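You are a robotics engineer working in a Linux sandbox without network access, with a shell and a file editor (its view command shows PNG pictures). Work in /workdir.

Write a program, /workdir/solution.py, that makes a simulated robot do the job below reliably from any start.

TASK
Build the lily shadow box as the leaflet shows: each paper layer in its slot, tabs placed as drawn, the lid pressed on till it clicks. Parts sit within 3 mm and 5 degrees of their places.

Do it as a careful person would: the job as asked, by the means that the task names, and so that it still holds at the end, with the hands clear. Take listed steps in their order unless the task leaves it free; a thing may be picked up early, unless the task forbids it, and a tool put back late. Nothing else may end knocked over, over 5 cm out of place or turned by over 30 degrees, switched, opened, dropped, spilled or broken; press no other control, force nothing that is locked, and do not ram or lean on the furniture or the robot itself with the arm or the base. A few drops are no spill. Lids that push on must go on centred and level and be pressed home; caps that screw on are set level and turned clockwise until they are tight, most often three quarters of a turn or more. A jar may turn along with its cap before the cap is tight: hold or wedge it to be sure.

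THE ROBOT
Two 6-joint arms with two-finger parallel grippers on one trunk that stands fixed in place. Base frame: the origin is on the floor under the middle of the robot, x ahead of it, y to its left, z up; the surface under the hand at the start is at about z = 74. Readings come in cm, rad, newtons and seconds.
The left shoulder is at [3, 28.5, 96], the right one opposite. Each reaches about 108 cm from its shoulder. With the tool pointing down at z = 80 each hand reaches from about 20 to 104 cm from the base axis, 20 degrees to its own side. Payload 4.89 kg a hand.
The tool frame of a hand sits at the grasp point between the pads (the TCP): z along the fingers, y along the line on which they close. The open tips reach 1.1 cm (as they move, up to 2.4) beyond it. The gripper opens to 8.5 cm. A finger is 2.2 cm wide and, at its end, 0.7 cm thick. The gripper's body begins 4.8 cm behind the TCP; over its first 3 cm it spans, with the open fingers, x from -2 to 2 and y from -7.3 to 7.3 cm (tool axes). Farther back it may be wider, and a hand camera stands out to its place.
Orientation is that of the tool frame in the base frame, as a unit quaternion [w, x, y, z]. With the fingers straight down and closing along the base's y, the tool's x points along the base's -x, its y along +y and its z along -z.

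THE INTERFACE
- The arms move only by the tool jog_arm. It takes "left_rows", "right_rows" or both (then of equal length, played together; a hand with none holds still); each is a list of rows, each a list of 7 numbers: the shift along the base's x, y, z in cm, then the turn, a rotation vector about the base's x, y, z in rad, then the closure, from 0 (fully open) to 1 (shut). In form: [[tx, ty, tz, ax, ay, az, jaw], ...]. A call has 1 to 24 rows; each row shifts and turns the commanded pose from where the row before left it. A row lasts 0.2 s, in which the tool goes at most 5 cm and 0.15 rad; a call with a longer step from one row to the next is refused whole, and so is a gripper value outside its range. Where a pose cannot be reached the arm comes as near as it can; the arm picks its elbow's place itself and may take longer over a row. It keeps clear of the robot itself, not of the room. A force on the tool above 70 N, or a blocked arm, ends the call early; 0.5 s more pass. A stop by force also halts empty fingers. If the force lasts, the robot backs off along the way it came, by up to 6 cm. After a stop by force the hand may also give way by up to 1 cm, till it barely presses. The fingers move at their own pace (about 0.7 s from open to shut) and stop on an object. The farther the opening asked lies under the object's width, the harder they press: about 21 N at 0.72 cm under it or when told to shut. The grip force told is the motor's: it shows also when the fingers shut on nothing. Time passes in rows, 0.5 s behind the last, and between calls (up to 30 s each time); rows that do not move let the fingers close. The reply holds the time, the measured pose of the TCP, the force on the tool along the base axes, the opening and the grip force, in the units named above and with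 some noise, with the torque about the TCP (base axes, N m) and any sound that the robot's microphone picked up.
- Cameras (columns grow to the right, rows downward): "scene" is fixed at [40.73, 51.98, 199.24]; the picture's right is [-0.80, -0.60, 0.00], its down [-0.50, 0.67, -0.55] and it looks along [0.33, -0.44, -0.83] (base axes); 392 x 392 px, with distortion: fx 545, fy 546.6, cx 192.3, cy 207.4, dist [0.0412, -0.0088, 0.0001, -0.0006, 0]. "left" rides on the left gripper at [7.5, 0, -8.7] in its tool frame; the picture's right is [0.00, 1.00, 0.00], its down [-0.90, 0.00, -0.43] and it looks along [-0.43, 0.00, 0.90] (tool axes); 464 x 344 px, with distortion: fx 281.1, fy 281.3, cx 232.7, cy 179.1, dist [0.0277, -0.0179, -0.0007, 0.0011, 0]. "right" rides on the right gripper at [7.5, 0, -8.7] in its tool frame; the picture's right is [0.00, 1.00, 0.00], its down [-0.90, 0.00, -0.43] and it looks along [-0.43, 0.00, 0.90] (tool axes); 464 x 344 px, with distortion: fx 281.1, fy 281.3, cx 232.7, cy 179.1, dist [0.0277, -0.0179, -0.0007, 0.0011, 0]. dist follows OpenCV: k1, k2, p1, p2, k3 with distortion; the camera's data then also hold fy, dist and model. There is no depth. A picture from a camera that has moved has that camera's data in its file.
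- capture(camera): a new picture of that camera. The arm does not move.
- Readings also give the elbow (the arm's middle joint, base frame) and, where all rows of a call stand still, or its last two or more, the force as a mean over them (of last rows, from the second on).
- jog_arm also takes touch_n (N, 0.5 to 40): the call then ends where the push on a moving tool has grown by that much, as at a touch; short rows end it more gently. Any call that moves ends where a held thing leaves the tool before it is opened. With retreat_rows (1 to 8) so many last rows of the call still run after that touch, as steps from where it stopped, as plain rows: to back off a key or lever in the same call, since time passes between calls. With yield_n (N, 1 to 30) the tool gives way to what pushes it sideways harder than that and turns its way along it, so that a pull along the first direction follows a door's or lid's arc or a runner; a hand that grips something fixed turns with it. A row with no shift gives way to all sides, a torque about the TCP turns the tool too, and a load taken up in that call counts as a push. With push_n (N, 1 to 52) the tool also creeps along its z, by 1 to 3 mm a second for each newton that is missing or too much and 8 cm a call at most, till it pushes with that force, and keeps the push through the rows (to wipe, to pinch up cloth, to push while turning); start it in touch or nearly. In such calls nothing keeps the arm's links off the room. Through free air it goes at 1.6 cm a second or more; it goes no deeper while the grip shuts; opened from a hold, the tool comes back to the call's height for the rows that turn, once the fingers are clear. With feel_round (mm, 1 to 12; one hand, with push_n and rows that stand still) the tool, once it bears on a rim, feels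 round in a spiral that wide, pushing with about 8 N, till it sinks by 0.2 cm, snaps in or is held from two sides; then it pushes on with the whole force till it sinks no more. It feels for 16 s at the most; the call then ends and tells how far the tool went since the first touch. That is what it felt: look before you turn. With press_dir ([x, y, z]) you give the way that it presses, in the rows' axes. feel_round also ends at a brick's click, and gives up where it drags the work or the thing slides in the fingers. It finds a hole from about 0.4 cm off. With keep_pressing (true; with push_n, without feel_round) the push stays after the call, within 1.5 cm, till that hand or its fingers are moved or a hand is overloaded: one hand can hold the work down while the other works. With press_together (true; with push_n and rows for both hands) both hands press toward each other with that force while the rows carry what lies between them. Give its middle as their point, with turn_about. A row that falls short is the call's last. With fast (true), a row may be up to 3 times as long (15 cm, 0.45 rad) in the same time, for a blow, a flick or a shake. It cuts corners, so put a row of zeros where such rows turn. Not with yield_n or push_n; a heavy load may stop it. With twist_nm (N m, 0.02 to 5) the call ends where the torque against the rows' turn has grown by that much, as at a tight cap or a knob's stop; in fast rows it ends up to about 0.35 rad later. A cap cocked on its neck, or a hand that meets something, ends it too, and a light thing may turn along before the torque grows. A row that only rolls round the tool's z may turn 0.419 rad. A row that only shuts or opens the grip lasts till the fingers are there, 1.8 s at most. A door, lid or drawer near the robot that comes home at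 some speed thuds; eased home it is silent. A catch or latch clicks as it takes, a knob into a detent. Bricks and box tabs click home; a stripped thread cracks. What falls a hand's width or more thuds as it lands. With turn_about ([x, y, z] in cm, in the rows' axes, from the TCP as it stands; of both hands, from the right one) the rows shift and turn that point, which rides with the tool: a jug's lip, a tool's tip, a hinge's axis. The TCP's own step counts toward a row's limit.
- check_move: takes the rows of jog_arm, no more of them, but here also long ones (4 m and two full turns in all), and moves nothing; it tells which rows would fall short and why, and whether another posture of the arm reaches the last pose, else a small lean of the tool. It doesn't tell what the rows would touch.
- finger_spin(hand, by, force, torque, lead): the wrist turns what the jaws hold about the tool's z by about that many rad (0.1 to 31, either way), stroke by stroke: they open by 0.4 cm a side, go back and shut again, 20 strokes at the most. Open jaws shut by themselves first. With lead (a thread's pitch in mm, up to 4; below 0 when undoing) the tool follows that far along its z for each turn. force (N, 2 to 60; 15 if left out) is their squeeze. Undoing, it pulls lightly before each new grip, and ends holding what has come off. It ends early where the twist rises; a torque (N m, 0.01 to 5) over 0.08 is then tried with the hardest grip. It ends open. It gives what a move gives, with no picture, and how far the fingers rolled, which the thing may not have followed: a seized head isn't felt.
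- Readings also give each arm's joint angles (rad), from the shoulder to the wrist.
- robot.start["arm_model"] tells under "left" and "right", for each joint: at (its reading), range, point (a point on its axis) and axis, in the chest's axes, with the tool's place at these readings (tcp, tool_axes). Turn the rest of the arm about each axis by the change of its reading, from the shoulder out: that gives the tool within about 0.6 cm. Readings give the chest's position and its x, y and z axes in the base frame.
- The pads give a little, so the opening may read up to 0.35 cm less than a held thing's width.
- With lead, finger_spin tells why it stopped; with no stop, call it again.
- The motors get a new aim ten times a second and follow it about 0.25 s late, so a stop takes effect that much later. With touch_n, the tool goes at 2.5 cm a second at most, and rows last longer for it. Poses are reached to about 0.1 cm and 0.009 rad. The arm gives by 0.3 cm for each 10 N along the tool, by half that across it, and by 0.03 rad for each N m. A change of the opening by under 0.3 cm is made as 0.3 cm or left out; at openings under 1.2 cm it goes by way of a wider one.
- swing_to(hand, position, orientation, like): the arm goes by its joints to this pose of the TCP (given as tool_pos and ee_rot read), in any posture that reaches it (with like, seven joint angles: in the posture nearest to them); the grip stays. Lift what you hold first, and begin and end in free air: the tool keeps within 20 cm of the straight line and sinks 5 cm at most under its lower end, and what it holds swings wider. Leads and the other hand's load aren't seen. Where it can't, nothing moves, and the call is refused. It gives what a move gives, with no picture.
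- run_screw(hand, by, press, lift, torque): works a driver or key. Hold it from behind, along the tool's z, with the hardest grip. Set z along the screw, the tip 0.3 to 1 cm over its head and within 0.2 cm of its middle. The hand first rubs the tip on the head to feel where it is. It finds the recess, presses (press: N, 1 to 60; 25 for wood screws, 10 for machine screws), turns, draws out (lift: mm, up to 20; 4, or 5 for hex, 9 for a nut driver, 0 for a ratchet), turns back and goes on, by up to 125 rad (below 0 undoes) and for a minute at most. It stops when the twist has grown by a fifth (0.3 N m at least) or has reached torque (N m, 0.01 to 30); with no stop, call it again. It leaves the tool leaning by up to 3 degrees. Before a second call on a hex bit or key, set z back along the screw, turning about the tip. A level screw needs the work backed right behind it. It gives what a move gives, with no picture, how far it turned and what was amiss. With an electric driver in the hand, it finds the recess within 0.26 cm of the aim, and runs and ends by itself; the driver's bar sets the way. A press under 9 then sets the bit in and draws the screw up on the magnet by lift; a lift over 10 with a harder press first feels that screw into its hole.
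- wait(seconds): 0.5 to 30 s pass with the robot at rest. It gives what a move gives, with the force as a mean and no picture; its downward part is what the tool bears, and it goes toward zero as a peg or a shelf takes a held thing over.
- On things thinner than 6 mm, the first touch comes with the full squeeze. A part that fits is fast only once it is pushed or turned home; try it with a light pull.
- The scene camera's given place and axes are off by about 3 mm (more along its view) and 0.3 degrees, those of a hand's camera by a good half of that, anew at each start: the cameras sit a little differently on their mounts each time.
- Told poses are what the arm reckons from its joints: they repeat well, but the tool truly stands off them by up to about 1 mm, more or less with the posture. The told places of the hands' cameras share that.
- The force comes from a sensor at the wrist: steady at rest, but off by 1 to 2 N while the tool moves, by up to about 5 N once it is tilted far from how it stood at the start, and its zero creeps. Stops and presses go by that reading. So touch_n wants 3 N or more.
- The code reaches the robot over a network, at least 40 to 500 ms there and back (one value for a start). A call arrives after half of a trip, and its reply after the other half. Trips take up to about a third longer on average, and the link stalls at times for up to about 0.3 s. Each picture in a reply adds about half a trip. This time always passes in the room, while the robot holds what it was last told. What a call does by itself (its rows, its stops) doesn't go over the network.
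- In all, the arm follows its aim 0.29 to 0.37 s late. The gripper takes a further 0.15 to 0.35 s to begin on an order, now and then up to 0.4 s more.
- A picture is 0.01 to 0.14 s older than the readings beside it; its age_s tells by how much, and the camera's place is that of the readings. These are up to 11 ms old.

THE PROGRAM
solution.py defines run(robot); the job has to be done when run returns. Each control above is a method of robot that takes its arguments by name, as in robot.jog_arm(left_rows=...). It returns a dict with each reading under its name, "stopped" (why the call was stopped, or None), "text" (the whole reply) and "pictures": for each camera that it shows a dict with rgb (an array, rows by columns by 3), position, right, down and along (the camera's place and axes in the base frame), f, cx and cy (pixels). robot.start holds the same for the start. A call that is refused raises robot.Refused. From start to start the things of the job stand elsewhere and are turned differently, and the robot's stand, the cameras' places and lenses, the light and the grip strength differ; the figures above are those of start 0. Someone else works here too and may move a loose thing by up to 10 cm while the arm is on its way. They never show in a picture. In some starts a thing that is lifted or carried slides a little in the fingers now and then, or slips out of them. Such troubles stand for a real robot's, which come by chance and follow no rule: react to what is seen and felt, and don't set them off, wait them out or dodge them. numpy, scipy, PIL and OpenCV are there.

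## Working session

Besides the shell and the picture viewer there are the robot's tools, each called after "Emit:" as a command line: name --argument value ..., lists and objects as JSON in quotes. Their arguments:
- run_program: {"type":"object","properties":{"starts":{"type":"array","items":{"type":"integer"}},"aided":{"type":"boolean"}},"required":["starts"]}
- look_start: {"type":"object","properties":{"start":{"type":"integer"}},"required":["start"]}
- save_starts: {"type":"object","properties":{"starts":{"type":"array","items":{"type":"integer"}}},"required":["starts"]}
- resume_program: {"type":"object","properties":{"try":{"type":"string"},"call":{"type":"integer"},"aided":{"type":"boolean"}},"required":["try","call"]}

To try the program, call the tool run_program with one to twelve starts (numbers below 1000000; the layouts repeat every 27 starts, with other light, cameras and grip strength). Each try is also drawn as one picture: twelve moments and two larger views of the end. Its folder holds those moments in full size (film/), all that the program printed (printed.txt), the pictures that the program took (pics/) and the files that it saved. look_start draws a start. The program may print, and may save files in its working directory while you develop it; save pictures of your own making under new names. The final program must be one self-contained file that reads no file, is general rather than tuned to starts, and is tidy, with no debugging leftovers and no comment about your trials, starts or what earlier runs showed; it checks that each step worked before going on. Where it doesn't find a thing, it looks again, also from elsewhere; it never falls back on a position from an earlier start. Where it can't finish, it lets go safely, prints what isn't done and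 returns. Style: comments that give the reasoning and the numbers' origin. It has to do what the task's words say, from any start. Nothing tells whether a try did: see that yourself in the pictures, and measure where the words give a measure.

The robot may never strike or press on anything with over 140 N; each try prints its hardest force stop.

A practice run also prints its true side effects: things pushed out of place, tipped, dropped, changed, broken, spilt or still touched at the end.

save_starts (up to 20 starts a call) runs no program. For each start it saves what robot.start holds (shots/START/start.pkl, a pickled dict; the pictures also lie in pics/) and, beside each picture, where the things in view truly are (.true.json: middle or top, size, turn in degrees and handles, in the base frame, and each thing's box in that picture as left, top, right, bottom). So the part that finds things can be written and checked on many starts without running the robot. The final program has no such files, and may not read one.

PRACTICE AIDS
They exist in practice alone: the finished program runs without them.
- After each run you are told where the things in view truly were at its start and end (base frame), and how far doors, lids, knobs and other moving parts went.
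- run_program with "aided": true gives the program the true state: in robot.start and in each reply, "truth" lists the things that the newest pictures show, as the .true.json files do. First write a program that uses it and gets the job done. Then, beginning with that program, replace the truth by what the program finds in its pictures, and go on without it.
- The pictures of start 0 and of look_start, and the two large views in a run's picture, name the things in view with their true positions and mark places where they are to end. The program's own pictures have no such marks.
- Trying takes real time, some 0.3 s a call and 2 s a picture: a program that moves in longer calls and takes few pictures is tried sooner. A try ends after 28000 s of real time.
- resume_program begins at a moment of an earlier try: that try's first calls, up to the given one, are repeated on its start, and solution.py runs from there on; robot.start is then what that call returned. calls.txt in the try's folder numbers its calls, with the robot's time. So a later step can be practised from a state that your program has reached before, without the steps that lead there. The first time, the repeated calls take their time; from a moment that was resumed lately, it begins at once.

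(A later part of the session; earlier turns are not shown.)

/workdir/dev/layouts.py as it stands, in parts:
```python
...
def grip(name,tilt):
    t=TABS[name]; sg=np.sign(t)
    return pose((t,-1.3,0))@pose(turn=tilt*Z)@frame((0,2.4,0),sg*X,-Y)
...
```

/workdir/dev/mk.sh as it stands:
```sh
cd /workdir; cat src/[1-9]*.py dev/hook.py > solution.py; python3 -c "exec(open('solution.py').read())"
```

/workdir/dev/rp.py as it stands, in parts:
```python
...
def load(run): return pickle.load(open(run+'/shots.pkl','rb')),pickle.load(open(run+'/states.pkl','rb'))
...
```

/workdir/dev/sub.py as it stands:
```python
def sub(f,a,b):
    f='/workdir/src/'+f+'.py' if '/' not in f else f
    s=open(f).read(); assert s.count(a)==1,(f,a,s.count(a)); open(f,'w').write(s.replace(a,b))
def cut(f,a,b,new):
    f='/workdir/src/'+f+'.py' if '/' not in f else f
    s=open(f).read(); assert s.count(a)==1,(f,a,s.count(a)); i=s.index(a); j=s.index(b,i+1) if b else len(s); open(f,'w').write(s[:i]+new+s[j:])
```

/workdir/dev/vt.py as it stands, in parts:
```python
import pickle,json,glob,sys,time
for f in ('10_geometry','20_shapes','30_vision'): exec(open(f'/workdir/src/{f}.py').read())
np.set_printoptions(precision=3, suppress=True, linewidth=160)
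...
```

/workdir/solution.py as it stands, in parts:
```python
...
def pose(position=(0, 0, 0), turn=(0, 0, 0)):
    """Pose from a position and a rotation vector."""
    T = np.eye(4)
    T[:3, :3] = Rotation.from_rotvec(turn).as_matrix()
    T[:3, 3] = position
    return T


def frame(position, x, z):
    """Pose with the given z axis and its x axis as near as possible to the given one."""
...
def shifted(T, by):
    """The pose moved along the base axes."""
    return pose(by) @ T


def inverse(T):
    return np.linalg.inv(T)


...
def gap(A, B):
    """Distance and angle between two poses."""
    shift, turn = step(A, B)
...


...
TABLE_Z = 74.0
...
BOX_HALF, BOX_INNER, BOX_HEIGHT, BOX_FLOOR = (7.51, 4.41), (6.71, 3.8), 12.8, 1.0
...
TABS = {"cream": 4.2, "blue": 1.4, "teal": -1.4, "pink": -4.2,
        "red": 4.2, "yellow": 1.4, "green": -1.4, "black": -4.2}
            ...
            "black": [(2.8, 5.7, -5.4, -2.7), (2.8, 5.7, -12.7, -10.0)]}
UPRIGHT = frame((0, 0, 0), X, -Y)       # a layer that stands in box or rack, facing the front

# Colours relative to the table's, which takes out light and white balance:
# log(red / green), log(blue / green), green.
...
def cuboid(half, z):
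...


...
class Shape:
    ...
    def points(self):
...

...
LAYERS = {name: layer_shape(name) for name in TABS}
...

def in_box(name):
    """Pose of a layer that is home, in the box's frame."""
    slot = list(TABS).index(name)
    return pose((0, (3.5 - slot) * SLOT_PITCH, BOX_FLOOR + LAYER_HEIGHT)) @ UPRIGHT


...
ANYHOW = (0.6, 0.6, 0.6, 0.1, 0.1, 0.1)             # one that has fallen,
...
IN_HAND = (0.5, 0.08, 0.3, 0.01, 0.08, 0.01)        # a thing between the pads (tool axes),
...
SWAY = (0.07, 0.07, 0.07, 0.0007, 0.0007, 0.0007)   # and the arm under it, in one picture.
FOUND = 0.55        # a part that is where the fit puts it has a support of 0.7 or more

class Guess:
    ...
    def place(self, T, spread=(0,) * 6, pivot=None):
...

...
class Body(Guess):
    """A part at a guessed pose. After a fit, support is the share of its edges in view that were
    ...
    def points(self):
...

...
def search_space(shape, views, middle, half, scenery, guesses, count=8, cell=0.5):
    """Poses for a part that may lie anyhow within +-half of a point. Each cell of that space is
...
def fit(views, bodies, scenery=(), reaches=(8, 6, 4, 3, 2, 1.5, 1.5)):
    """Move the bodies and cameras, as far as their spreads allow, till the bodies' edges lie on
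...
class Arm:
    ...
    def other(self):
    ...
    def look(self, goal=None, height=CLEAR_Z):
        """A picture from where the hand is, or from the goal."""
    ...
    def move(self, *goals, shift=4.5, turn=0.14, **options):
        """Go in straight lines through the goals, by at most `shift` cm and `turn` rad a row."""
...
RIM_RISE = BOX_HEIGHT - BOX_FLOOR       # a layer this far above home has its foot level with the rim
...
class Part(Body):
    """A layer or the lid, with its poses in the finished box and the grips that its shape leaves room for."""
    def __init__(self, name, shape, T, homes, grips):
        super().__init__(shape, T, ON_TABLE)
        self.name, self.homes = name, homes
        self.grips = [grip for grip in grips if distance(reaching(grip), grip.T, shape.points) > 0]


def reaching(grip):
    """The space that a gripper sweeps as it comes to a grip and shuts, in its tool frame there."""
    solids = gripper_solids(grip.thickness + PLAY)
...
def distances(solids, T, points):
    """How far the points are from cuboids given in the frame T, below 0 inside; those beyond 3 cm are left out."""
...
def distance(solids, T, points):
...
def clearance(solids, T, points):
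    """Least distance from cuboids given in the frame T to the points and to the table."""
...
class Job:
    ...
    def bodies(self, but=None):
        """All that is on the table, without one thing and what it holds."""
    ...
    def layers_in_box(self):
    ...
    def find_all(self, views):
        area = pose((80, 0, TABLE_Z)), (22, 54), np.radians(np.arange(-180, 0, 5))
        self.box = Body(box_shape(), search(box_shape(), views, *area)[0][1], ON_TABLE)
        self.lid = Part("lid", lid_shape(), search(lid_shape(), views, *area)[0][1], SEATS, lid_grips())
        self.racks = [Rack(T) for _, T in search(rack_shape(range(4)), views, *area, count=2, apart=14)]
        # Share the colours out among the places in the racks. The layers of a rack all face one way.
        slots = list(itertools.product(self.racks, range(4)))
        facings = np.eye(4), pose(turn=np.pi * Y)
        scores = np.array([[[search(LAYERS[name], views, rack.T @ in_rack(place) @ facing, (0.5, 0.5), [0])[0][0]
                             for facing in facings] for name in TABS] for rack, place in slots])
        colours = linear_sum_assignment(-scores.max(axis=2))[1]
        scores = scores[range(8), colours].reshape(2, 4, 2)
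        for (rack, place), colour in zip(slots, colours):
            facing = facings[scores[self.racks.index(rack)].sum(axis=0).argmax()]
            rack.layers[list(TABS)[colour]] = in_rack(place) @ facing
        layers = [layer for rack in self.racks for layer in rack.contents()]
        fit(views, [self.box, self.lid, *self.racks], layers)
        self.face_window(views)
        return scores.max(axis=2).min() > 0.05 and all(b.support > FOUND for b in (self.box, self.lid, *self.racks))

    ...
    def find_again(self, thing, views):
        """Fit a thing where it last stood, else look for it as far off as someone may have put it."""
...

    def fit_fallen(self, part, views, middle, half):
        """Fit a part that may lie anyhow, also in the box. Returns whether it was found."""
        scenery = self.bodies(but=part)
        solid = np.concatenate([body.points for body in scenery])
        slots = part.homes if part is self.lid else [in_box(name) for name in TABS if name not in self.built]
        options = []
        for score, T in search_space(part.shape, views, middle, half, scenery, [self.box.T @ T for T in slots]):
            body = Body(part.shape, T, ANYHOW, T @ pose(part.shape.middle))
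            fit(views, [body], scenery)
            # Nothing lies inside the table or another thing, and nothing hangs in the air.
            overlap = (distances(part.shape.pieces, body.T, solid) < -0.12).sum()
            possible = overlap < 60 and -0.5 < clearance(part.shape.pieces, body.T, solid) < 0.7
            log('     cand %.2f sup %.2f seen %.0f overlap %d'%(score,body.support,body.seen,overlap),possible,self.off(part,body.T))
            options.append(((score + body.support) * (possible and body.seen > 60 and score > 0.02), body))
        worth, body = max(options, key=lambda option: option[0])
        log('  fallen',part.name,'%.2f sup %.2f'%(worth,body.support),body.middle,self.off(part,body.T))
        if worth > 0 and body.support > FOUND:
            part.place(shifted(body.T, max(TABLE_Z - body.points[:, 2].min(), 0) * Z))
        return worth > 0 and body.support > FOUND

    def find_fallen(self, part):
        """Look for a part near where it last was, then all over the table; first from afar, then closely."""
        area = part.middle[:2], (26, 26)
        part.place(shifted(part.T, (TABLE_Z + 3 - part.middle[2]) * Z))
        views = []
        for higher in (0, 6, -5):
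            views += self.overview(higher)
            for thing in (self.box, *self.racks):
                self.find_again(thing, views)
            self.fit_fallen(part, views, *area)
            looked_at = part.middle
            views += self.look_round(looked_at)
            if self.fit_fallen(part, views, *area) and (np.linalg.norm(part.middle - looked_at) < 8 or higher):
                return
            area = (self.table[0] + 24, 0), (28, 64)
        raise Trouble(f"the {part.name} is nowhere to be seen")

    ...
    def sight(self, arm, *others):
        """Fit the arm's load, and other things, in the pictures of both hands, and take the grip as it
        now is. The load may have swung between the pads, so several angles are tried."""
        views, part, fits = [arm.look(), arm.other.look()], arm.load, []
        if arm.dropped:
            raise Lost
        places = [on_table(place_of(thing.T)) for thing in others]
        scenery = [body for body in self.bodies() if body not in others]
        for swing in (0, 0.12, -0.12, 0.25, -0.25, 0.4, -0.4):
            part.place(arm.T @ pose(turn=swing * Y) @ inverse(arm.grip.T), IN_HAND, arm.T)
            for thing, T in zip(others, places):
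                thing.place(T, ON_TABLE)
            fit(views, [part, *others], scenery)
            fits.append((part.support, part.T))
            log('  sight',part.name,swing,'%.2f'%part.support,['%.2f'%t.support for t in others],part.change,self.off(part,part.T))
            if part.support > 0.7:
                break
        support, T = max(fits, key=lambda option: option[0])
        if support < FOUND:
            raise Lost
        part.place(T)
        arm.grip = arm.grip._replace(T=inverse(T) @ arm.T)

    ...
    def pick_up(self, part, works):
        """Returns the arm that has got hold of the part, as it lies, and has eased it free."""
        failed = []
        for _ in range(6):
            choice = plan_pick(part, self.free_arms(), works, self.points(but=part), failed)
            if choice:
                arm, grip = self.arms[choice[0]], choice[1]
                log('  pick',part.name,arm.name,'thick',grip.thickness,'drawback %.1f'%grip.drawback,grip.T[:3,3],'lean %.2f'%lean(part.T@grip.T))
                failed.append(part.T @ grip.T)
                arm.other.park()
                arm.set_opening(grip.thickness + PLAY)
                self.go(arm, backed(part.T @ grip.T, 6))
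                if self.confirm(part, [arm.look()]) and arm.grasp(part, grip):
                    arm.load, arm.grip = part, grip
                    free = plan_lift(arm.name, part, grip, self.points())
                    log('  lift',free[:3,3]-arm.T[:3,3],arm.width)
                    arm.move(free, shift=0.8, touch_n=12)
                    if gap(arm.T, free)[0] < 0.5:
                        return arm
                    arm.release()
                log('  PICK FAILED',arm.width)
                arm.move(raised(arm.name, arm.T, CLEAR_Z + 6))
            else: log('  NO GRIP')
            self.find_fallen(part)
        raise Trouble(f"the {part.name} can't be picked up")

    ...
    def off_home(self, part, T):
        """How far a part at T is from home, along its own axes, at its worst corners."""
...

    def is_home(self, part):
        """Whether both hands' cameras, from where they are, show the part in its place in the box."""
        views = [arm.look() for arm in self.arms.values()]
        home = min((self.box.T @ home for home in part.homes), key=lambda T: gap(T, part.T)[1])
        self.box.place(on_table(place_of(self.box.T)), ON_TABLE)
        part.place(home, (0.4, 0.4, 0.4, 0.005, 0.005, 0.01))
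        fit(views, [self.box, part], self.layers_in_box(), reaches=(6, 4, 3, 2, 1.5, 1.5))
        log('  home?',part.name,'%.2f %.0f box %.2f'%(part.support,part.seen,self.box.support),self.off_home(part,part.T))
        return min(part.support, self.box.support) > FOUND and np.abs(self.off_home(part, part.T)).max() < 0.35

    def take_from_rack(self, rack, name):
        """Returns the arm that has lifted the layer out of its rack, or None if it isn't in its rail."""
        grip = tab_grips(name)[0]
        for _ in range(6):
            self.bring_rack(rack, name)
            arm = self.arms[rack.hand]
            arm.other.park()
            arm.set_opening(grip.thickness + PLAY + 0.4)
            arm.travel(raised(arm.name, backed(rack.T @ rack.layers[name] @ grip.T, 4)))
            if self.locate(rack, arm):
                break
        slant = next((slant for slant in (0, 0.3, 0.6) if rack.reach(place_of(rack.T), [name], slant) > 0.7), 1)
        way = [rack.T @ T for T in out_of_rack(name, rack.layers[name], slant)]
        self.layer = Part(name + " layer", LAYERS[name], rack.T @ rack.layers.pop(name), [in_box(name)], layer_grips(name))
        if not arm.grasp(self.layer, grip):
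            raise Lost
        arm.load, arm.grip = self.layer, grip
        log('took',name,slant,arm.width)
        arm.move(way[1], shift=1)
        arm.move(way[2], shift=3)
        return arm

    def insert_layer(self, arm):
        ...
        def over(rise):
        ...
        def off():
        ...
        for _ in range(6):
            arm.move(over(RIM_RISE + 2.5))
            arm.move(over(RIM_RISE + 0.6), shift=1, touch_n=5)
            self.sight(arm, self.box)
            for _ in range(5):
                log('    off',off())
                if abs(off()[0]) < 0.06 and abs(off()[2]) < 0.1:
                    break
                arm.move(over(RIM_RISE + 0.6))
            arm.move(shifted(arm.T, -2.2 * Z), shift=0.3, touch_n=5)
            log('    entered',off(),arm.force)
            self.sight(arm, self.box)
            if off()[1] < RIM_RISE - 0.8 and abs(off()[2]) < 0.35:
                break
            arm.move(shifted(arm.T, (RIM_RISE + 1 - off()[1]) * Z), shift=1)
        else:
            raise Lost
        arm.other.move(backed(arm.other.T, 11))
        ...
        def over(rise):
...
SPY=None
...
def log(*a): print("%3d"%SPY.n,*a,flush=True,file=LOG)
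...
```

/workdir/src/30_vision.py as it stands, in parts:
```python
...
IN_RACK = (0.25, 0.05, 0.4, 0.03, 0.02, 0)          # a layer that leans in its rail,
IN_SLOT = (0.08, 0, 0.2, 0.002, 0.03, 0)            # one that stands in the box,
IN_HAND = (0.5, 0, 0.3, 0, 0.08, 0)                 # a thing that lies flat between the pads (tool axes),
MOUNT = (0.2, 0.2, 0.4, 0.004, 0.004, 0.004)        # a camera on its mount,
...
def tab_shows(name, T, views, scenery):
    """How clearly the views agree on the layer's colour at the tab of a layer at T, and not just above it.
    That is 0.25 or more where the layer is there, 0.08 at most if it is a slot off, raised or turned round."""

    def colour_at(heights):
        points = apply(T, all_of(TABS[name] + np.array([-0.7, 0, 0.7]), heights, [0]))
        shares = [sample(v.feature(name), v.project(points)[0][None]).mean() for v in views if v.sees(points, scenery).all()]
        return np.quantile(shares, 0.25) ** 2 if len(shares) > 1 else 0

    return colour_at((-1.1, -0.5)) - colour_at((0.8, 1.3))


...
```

```bash
cd /workdir; python3 - <<'E'
exec(open('dev/sub.py').read())
sub('30_vision',"IN_SLOT = (0.08, 0, 0.2, 0.002, 0.03, 0)            # one that stands in the box,\n","")
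sub('30_vision',"    That is 0.25 or more where the layer is there, 0.08 at most if it is a slot off, raised or turned round.\"\"\"","    That is 0.3 or more where the layer is there, 0.2 at most if it is a slot off, raised or turned round.\"\"\"")
sub('30_vision',"FOUND = 0.55 ","TAB_SHOWS = 0.22    # see tab_shows\nFOUND = 0.55 ")
sub('20_shapes',"facing the front\n","facing the front\nFACINGS = np.eye(4), pose(turn=np.pi * Y)\n")
sub('20_shapes','''def in_box(name):
    """Pose of a layer that is home, in the box's frame."""
    slot = list(TABS).index(name)
''','''def in_box(name):
    """Pose of a layer that is home, in the box's frame."""
    slot = list(TABS).index(name)
''')
sub('60_job',"        facings = np.eye(4), pose(turn=np.pi * Y)\n","")
sub('60_job',"for facing in facings] for name","for facing in FACINGS] for name")
sub('60_job',"facing = facings[","facing = FACINGS[")
cut('60_job',"    def fit_fallen(","    def find_fallen(",'''    def find_in_slot(self, layer, views):
        """Whether the layer stands in one of the free slots, either way round; if so, it is placed there."""
        scenery = [self.box, *self.layers_in_box()]
        poses = [self.box.T @ in_box(name) @ facing for name in TABS if name not in self.built for facing in FACINGS]
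        scores = [tab_shows(layer.name, T, views, scenery) for T in poses]
        log('  in slot?',layer.name,np.argmax(scores),'%.2f'%max(scores),self.off(layer,poses[np.argmax(scores)]))
        if max(scores) > TAB_SHOWS:
            layer.place(poses[np.argmax(scores)])
        return max(scores) > TAB_SHOWS

    def fit_fallen(self, part, views, middle, half):
        """Fit a part that may lie anyhow. Returns whether it was found."""
        if part is self.layer and self.find_in_slot(part, views):
            return True
        scenery = self.bodies(but=part)
        solid = np.concatenate([body.points for body in scenery])
        options = []
        for score, T in search_space(part.shape, views, middle, half, scenery, [self.box.T @ T for T in part.homes]):
            body = Body(part.shape, T, ANYHOW, T @ pose(part.shape.middle))
            fit(views, [body], scenery)
            # Nothing lies in the table, in another thing or in the box beside the slots, or hangs in the air.
            overlap = (distances(part.shape.pieces, body.T, solid) < -0.12).sum()
            possible = (overlap < 60 and -0.5 < clearance(part.shape.pieces, body.T, solid) < 0.7
                        and distance([cuboid(BOX_INNER, (0, BOX_HEIGHT))], self.box.T, [body.middle]) > 0)
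            log('     cand %.2f sup %.2f seen %.0f overlap %d'%(score,body.support,body.seen,overlap),possible,self.off(part,body.T))
            options.append(((score + body.support) * (possible and body.seen > 60 and score > 0.02), body))
        worth, body = max(options, key=lambda option: option[0])
        log('  fallen',part.name,'%.2f sup %.2f'%(worth,body.support),body.middle,self.off(part,body.T))
        if worth > 0 and body.support > FOUND:
            part.place(shifted(body.T, max(TABLE_Z - body.points[:, 2].min(), 0) * Z))
        return worth > 0 and body.support > FOUND

''')
sub('60_job',"            part.place(arm.T @ pose(turn=swing * Y) @ inverse(arm.grip.T), IN_HAND, arm.T)",
"            part.place(arm.T @ pose(turn=swing * Y) @ inverse(arm.grip.T), IN_HAND if arm.grip.working else ANYHOW, arm.T)")
sub('60_job',"            if part.support > 0.7:\n                break","            if part.support > 0.75:\n                break")
cut('60_job',"    def is_home(","    def take_from_rack(",'''    def is_home(self, part):
        """Whether both hands' cameras, from where they are, show the part in its place in the box."""
        views = [arm.look() for arm in self.arms.values()]
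        if not self.find_again(self.box, views):
            return False
        home = min((self.box.T @ home for home in part.homes), key=lambda T: gap(T, part.T)[1])
        if part is self.layer:
            log('  home?',part.name,'%.2f'%tab_shows(part.name, home, views, [self.box, *self.layers_in_box()]),self.off(part,home))
            return tab_shows(part.name, home, views, [self.box, *self.layers_in_box()]) > TAB_SHOWS
        part.place(home, (0.4, 0.4, 0.4, 0.005, 0.005, 0.01))
        fit(views, [part], reaches=(6, 4, 3, 2, 1.5, 1.5))
        log('  home?',part.name,'%.2f %.0f'%(part.support,part.seen),self.off_home(part,part.T))
        return part.support > FOUND and np.abs(self.off_home(part, part.T)).max() < 0.4

''')
sub('60_job','self.layer = Part(name + " layer", LAYERS','self.layer = Part(name, LAYERS')
sub('60_job',"                arm.move(over(RIM_RISE + 0.6))\n","                arm.move(over(RIM_RISE + 0.6), touch_n=8)\n")
sub('60_job','the {part.name} is nowhere to be seen','the {part} is nowhere to be seen')
sub('60_job',"the {part.name} can't be picked up","the {part} can't be picked up")
sub('45_grips',"grip.T, shape.points) > 0]\n","grip.T, shape.points) > 0]\n\n    def __str__(self):\n        return self.name + \" layer\" * (self.name in TABS)\n")
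E
cat > dev/drop.py <<'E'
# ---- practice harness: lets go of the load at a random point of a carry ----
_jog=Arm.jog
DROP=dict(left=None,load=None,rng=None,count=0)
P_LAYER,P_LID,FAR=0.55,0.5,50
def jog(self,rows,**o):
    D=DROP
    if D['rng'] is None: D['rng']=np.random.default_rng(int(abs(SPY.start['left_tool_pos'][0]*1e2+SPY.start['pictures']['left']['rgb'].sum()))+SEED)
    if not (self.load or self.other.load): D['load']=None
    if self.load and not self.other.load:
        if D['load'] is not self.load:
            first=D.get('last') is not self.load; D['load']=D['last']=self.load
            p=(P_LID if self.load.name=='lid' else P_LAYER)*(1 if first else 0.2)
            D['left']=D['rng'].uniform(1.5,FAR) if D['rng'].random()<p else 1e9
        rows=np.array(rows,float); way=np.cumsum(np.linalg.norm(rows[:,:3],axis=1))
        if way[-1]>D['left'] and 'push_n' not in o:
            k=int(np.argmax(way>D['left']))+1; D['left']=1e9
            _jog(self,rows[:k],**o)
            self.closure=float(np.clip(1-(self.width+3)/8.5,0,1)); _jog(self,np.zeros((1,6))); self.closure=1.0
            load,self.load=self.load,None; _jog(self,np.zeros((1,6))); self.load=load
            log('TEST DROP',load.name,self.T[:3,3],'width',self.width)
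            raise Lost
        D['left']-=way[-1]
    return _jog(self,rows,**o)
Arm.jog=jog
E
cat > dev/sum.sh <<'E'
for d in "$@"; do echo "=== $d $(cat $d/printed.txt | tail -3)"; grep -E "LOST|DROP|FAILED|NO GRIP|fallen|pick |hand over|set down|NOT SEEN|stopped|go: no|reach|TRUTH (shadow box \[|rack)|in slot\? [a-z]* [0-9]* 0.[2-9]|home\? [a-z]* (-|0.[012])" $d/log.txt | cut -c1-150; done
E
sh dev/mk.sh; (cat dev/drop.py; echo "SEED=0") >> solution.py; python3 -c "exec(open('solution.py').read())"
```

```text
(no output)
```

Emit:
run_program --starts '[0,1,4,5,6,8,9,10]' --aided true

```text
start 0: the program ran to its end; ended at 28 s after 14 calls; force stops 0; side effects: none; picture: runs/018_start0/film.png
truly, at the start (base frame, cm): shadow box middle [85.3, -9.5, 80.4], turned -177.0 degrees; black paper layer middle [79.2, -37.0, 81.6], turned -106.0 degrees; green paper layer middle [76.6, 7.6, 81.6], turned -85.0 degrees; yellow paper layer middle [90.7, -40.4, 81.6], turned -106.0 degrees; red paper layer middle [65.0, 6.5, 81.6], turned -85.0 degrees; pink paper layer middle [84.9, -38.7, 81.6], turned -106.0 degrees; teal paper layer middle [82.5, 8.1, 81.6], turned -85.0 degrees; blue paper layer middle [71.0, 7.1, 81.6], turned -85.0 degrees; cream paper layer middle [73.4, -35.3, 81.6], turned -106.0 degrees; shadow box lid middle [68.2, -13.0, 76.9], turned -69.0 degrees; slotted rack middle [81.8, -37.7, 75.1], turned -106.0 degrees; slotted rack middle [73.8, 7.3, 75.1], turned -85.0 degrees
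truly, at the end (base frame, cm): shadow box middle [85.3, -9.5, 80.4], turned -177.0 degrees; black paper layer middle [79.2, -37.0, 81.6], turned -106.0 degrees; green paper layer middle [76.6, 7.6, 81.6], turned -85.0 degrees; yellow paper layer middle [90.7, -40.4, 81.6], turned -106.0 degrees; red paper layer middle [65.0, 6.5, 81.6], turned -85.0 degrees; pink paper layer middle [84.9, -38.7, 81.6], turned -106.0 degrees; teal paper layer middle [82.5, 8.1, 81.6], turned -85.0 degrees; blue paper layer middle [71.0, 7.1, 81.6], turned -85.0 degrees; cream paper layer middle [73.4, -35.3, 81.6], turned -106.0 degrees; shadow box lid middle [68.2, -13.0, 76.9], turned -69.0 degrees
Not done: there is no way for the box to a place that both hands reach. Not in place: cream layer, blue layer, teal layer, pink layer, red layer, yellow layer, green layer, black layer, lid.

start 1: the program ran to its end; ended at 1203 s after 604 calls; force stops 0; side effects: none; picture: runs/018_start1/film.png
truly, at the start (base frame, cm): shadow box middle [89.9, -4.8, 80.4], turned -112.0 degrees; black paper layer middle [73.9, -27.5, 81.6], turned -74.0 degrees; green paper layer middle [77.7, 25.9, 81.6], turned -118.0 degrees; yellow paper layer middle [85.4, -24.2, 81.6], turned -74.0 degrees; red paper layer middle [67.5, 31.3, 81.6], turned -118.0 degrees; pink paper layer middle [79.6, -25.9, 81.6], turned -74.0 degrees; teal paper layer middle [83.0, 23.1, 81.6], turned -118.0 degrees; blue paper layer middle [72.8, 28.5, 81.6], turned -118.0 degrees; cream paper layer middle [68.1, -29.2, 81.6], turned -74.0 degrees; shadow box lid middle [67.8, 4.2, 76.9], turned 115.0 degrees; slotted rack middle [75.3, 27.2, 75.1], turned -118.0 degrees
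truly, at the end (base frame, cm): shadow box middle [72.3, 1.7, 80.4], turned -90.0 degrees; black paper layer middle [69.2, 1.7, 81.8], turned -90.0 degrees; green paper layer middle [70.0, 1.7, 81.8], turned -90.0 degrees; shadow box lid middle [72.3, 1.7, 88.9], turned 90.0 degrees; slotted rack middle [75.2, 27.3, 75.1], turned -118.0 degrees

start 4: the program ran to its end; ended at 1052 s after 484 calls; force stops 0; side effects: none; picture: runs/018_start4/film.png
truly, at the start (base frame, cm): shadow box middle [88.8, 2.2, 80.4], turned 97.0 degrees; black paper layer middle [71.0, -26.3, 81.6], turned -80.0 degrees; green paper layer middle [86.2, 26.4, 81.6], turned -95.0 degrees; yellow paper layer middle [82.8, -24.1, 81.6], turned -80.0 degrees; red paper layer middle [74.7, 27.3, 81.6], turned -95.0 degrees; pink paper layer middle [76.9, -25.2, 81.6], turned -80.0 degrees; teal paper layer middle [92.2, 25.9, 81.6], turned -95.0 degrees; blue paper layer middle [80.6, 26.8, 81.6], turned -95.0 degrees; cream paper layer middle [65.1, -27.3, 81.6], turned -80.0 degrees; shadow box lid middle [73.1, -4.0, 76.9], turned 81.0 degrees; slotted rack middle [73.7, -25.8, 75.1], turned -80.0 degrees; slotted rack middle [83.4, 26.6, 75.1], turned -95.0 degrees
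truly, at the end (base frame, cm): shadow box middle [73.2, 1.9, 80.4], turned 90.0 degrees; black paper layer middle [71.1, -26.2, 81.6], turned -80.0 degrees; green paper layer middle [85.9, 26.4, 81.6], turned -94.0 degrees; yellow paper layer middle [83.0, -24.1, 81.6], turned -80.0 degrees; red paper layer middle [74.7, 27.3, 81.6], turned -94.0 degrees; pink paper layer middle [77.0, -25.2, 81.6], turned -80.0 degrees; teal paper layer middle [88.3, 26.2, 81.2], turned -95.0 degrees; blue paper layer middle [71.0, 1.9, 81.8], turned 90.0 degrees; cream paper layer middle [70.1, 1.9, 81.8], turned 90.0 degrees; shadow box lid middle [82.6, -44.0, 76.9], turned 0.0 degrees; slotted rack middle [73.8, -25.8, 75.1], turned -80.0 degrees
Not done: the teal layer can't be picked up. Not in place: teal layer, pink layer, red layer, yellow layer, green layer, black layer, lid.

start 5: the program ran to its end; ended at 358 s after 143 calls; force stops 0; side effects: none; picture: runs/018_start5/film.png
truly, at the start (base frame, cm): shadow box middle [88.6, -4.5, 80.4], turned 84.0 degrees; black paper layer middle [76.0, -35.0, 81.6], turned -94.0 degrees; green paper layer middle [90.6, 17.9, 81.6], turned -111.0 degrees; yellow paper layer middle [88.0, -35.8, 81.6], turned -94.0 degrees; red paper layer middle [79.8, 22.1, 81.6], turned -111.0 degrees; pink paper layer middle [82.0, -35.4, 81.6], turned -94.0 degrees; teal paper layer middle [96.2, 15.7, 81.6], turned -111.0 degrees; blue paper layer middle [85.4, 19.9, 81.6], turned -111.0 degrees; cream paper layer middle [70.0, -34.6, 81.6], turned -94.0 degrees; shadow box lid middle [71.6, -15.6, 76.9], turned -96.0 degrees; slotted rack middle [78.8, -35.2, 75.1], turned -94.0 degrees
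truly, at the end (base frame, cm): shadow box middle [73.2, 1.9, 80.4], turned 90.0 degrees; black paper layer middle [76.2, -35.1, 81.6], turned -94.0 degrees; green paper layer middle [90.6, 17.9, 81.6], turned -111.0 degrees; yellow paper layer middle [87.7, -35.8, 81.6], turned -94.0 degrees; red paper layer middle [79.8, 22.1, 81.6], turned -111.0 degrees; pink paper layer middle [82.2, -35.5, 81.6], turned -94.0 degrees; teal paper layer middle [96.2, 15.7, 81.6], turned -111.0 degrees; blue paper layer middle [85.4, 19.9, 81.6], turned -111.0 degrees; cream paper layer middle [70.2, -34.6, 82.3], turned -93.0 degrees; shadow box lid middle [70.4, -16.0, 76.9], turned -30.0 degrees; slotted rack middle [78.9, -35.3, 75.1], turned -94.0 degrees
Not done: the cream layer is nowhere to be seen. Not in place: cream layer, blue layer, teal layer, pink layer, red layer, yellow layer, green layer, black layer, lid.

start 6: the program ran to its end; ended at 1036 s after 559 calls; force stops 0; side effects: none; picture: runs/018_start6/film.png
truly, at the start (base frame, cm): shadow box middle [77.3, -3.2, 80.4], turned 84.0 degrees; black paper layer middle [71.1, -37.8, 81.6], turned -101.0 degrees; green paper layer middle [84.7, 17.9, 81.6], turned -109.0 degrees; yellow paper layer middle [82.8, -40.0, 81.6], turned -101.0 degrees; red paper layer middle [73.8, 21.6, 81.6], turned -109.0 degrees; pink paper layer middle [76.9, -38.9, 81.6], turned -101.0 degrees; teal paper layer middle [90.4, 15.9, 81.6], turned -109.0 degrees; blue paper layer middle [79.5, 19.7, 81.6], turned -109.0 degrees; cream paper layer middle [65.2, -36.6, 81.6], turned -101.0 degrees; shadow box lid middle [69.6, -18.9, 76.9], turned -6.0 degrees; slotted rack middle [82.1,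 18.8, 75.1], turned -109.0 degrees
truly, at the end (base frame, cm): shadow box middle [72.2, -0.1, 80.4], turned 90.0 degrees; shadow box lid middle [72.2, -0.1, 88.9], turned -90.0 degrees; slotted rack middle [73.8, -38.3, 75.1], turned -101.0 degrees

start 8: the program ran to its end; ended at 874 s after 389 calls; force stops 0; side effects: none; picture: runs/018_start8/film.png
truly, at the start (base frame, cm): shadow box middle [85.1, 15.0, 80.4], turned -129.0 degrees; black paper layer middle [76.6, -19.6, 81.6], turned -101.0 degrees; green paper layer middle [83.8, 37.1, 81.6], turned -100.0 degrees; yellow paper layer middle [88.4, -21.8, 81.6], turned -101.0 degrees; red paper layer middle [72.4, 39.0, 81.6], turned -100.0 degrees; pink paper layer middle [82.5, -20.7, 81.6], turned -101.0 degrees; teal paper layer middle [89.7, 36.1, 81.6], turned -100.0 degrees; blue paper layer middle [78.3, 38.0, 81.6], turned -100.0 degrees; cream paper layer middle [70.7, -18.5, 81.6], turned -101.0 degrees; shadow box lid middle [67.1, 16.6, 76.9], turned -108.0 degrees; slotted rack middle [81.1, 37.5, 75.1], turned -100.0 degrees; slotted rack middle [79.3, -20.1, 75.1], turned -101.0 degrees
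truly, at the end (base frame, cm): shadow box middle [72.4, 2.1, 80.4], turned -90.0 degrees; black paper layer middle [76.6, -19.5, 81.6], turned -101.0 degrees; green paper layer middle [83.5, 37.1, 81.6], turned -100.0 degrees; yellow paper layer middle [88.1, -21.7, 81.6], turned -101.0 degrees; red paper layer middle [72.4, 39.0, 81.6], turned -100.0 degrees; pink paper layer middle [82.5, -20.6, 81.6], turned -101.0 degrees; teal paper layer middle [73.7, 1.6, 85.4], turned -90.0 degrees; blue paper layer middle [74.6, 2.2, 81.8], turned -90.0 degrees; cream paper layer middle [75.5, 2.2, 81.8], turned -90.0 degrees; shadow box lid middle [68.4, 24.0, 76.9], turned 180.0 degrees
Not done: the teal layer is nowhere to be seen. Not in place: teal layer, pink layer, red layer, yellow layer, green layer, black layer, lid.

start 9: the program ran to its end; ended at 942 s after 431 calls; force stops 0; side effects: none; picture: runs/018_start9/film.png
truly, at the start (base frame, cm): shadow box middle [87.4, 5.0, 80.4], turned 162.0 degrees; black paper layer middle [75.9, -16.4, 81.6], turned -122.0 degrees; green paper layer middle [92.7, 25.1, 81.6], turned -96.0 degrees; yellow paper layer middle [86.1, -22.7, 81.6], turned -122.0 degrees; red paper layer middle [81.2, 26.4, 81.6], turned -96.0 degrees; pink paper layer middle [81.0, -19.6, 81.6], turned -122.0 degrees; teal paper layer middle [98.7, 24.4, 81.6], turned -96.0 degrees; blue paper layer middle [87.2, 25.7, 81.6], turned -96.0 degrees; cream paper layer middle [70.8, -13.3, 81.6], turned -122.0 degrees; shadow box lid middle [66.7, 15.3, 76.9], turned -75.0 degrees; slotted rack middle [78.3, -17.9, 75.1], turned -122.0 degrees; slotted rack middle [90.0, 25.4, 75.1], turned -96.0 degrees
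truly, at the end (base frame, cm): shadow box middle [69.6, 7.9, 80.4], turned 90.0 degrees; black paper layer middle [75.9, -16.5, 81.6], turned -122.0 degrees; green paper layer middle [92.7, 25.1, 81.6], turned -96.0 degrees; yellow paper layer middle [86.1, -22.7, 81.6], turned -122.0 degrees; red paper layer middle [81.3, 26.4, 81.6], turned -96.0 degrees; pink paper layer middle [81.0, -19.6, 81.6], turned -122.0 degrees; teal paper layer middle [98.6, 24.4, 81.6], turned -96.0 degrees; blue paper layer middle [87.3, 25.7, 81.6], turned -96.0 degrees; cream paper layer middle [93.2, 8.7, 74.6], turned 24.0 degrees; shadow box lid middle [72.6, 52.0, 76.9], turned 180.0 degrees
Not done: the cream layer can't be picked up. Not in place: cream layer, blue layer, teal layer, pink layer, red layer, yellow layer, green layer, black layer, lid.

start 10: the program ran to its end; ended at 1118 s after 489 calls; force stops 0; side effects: none; picture: runs/018_start10/film.png
truly, at the start (base frame, cm): shadow box middle [83.5, -8.5, 80.4], turned 103.0 degrees; black paper layer middle [80.3, -37.7, 81.6], turned -127.0 degrees; green paper layer middle [91.5, 20.1, 81.6], turned -97.0 degrees; yellow paper layer middle [90.0, -44.8, 81.6], turned -127.0 degrees; red paper layer middle [80.1, 21.5, 81.6], turned -97.0 degrees; pink paper layer middle [85.2, -41.2, 81.6], turned -127.0 degrees; teal paper layer middle [97.5, 19.3, 81.6], turned -97.0 degrees; blue paper layer middle [86.0, 20.8, 81.6], turned -97.0 degrees; cream paper layer middle [75.5, -34.1, 81.6], turned -127.0 degrees; shadow box lid middle [67.3, -4.0, 76.9], turned -89.0 degrees
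truly, at the end (base frame, cm): shadow box middle [73.2, 2.1, 80.4], turned 90.0 degrees; black paper layer middle [80.4, -37.7, 81.6], turned -127.0 degrees; green paper layer middle [83.7, 21.5, 81.6], turned -97.0 degrees; yellow paper layer middle [90.0, -44.9, 81.6], turned -127.0 degrees; red paper layer middle [72.5, 23.0, 81.6], turned -97.0 degrees; pink paper layer middle [85.2, -41.3, 81.6], turned -127.0 degrees; teal paper layer middle [105.2, 14.4, 74.2], turned 171.0 degrees; blue paper layer middle [71.0, 2.1, 81.8], turned 90.0 degrees; cream paper layer middle [70.1, 2.1, 81.8], turned 90.0 degrees; shadow box lid middle [66.7, -21.6, 76.9], turned -90.0 degrees
Not done: the teal layer can't be picked up. Not in place: teal layer, pink layer, red layer, yellow layer, green layer, black layer, lid.
```

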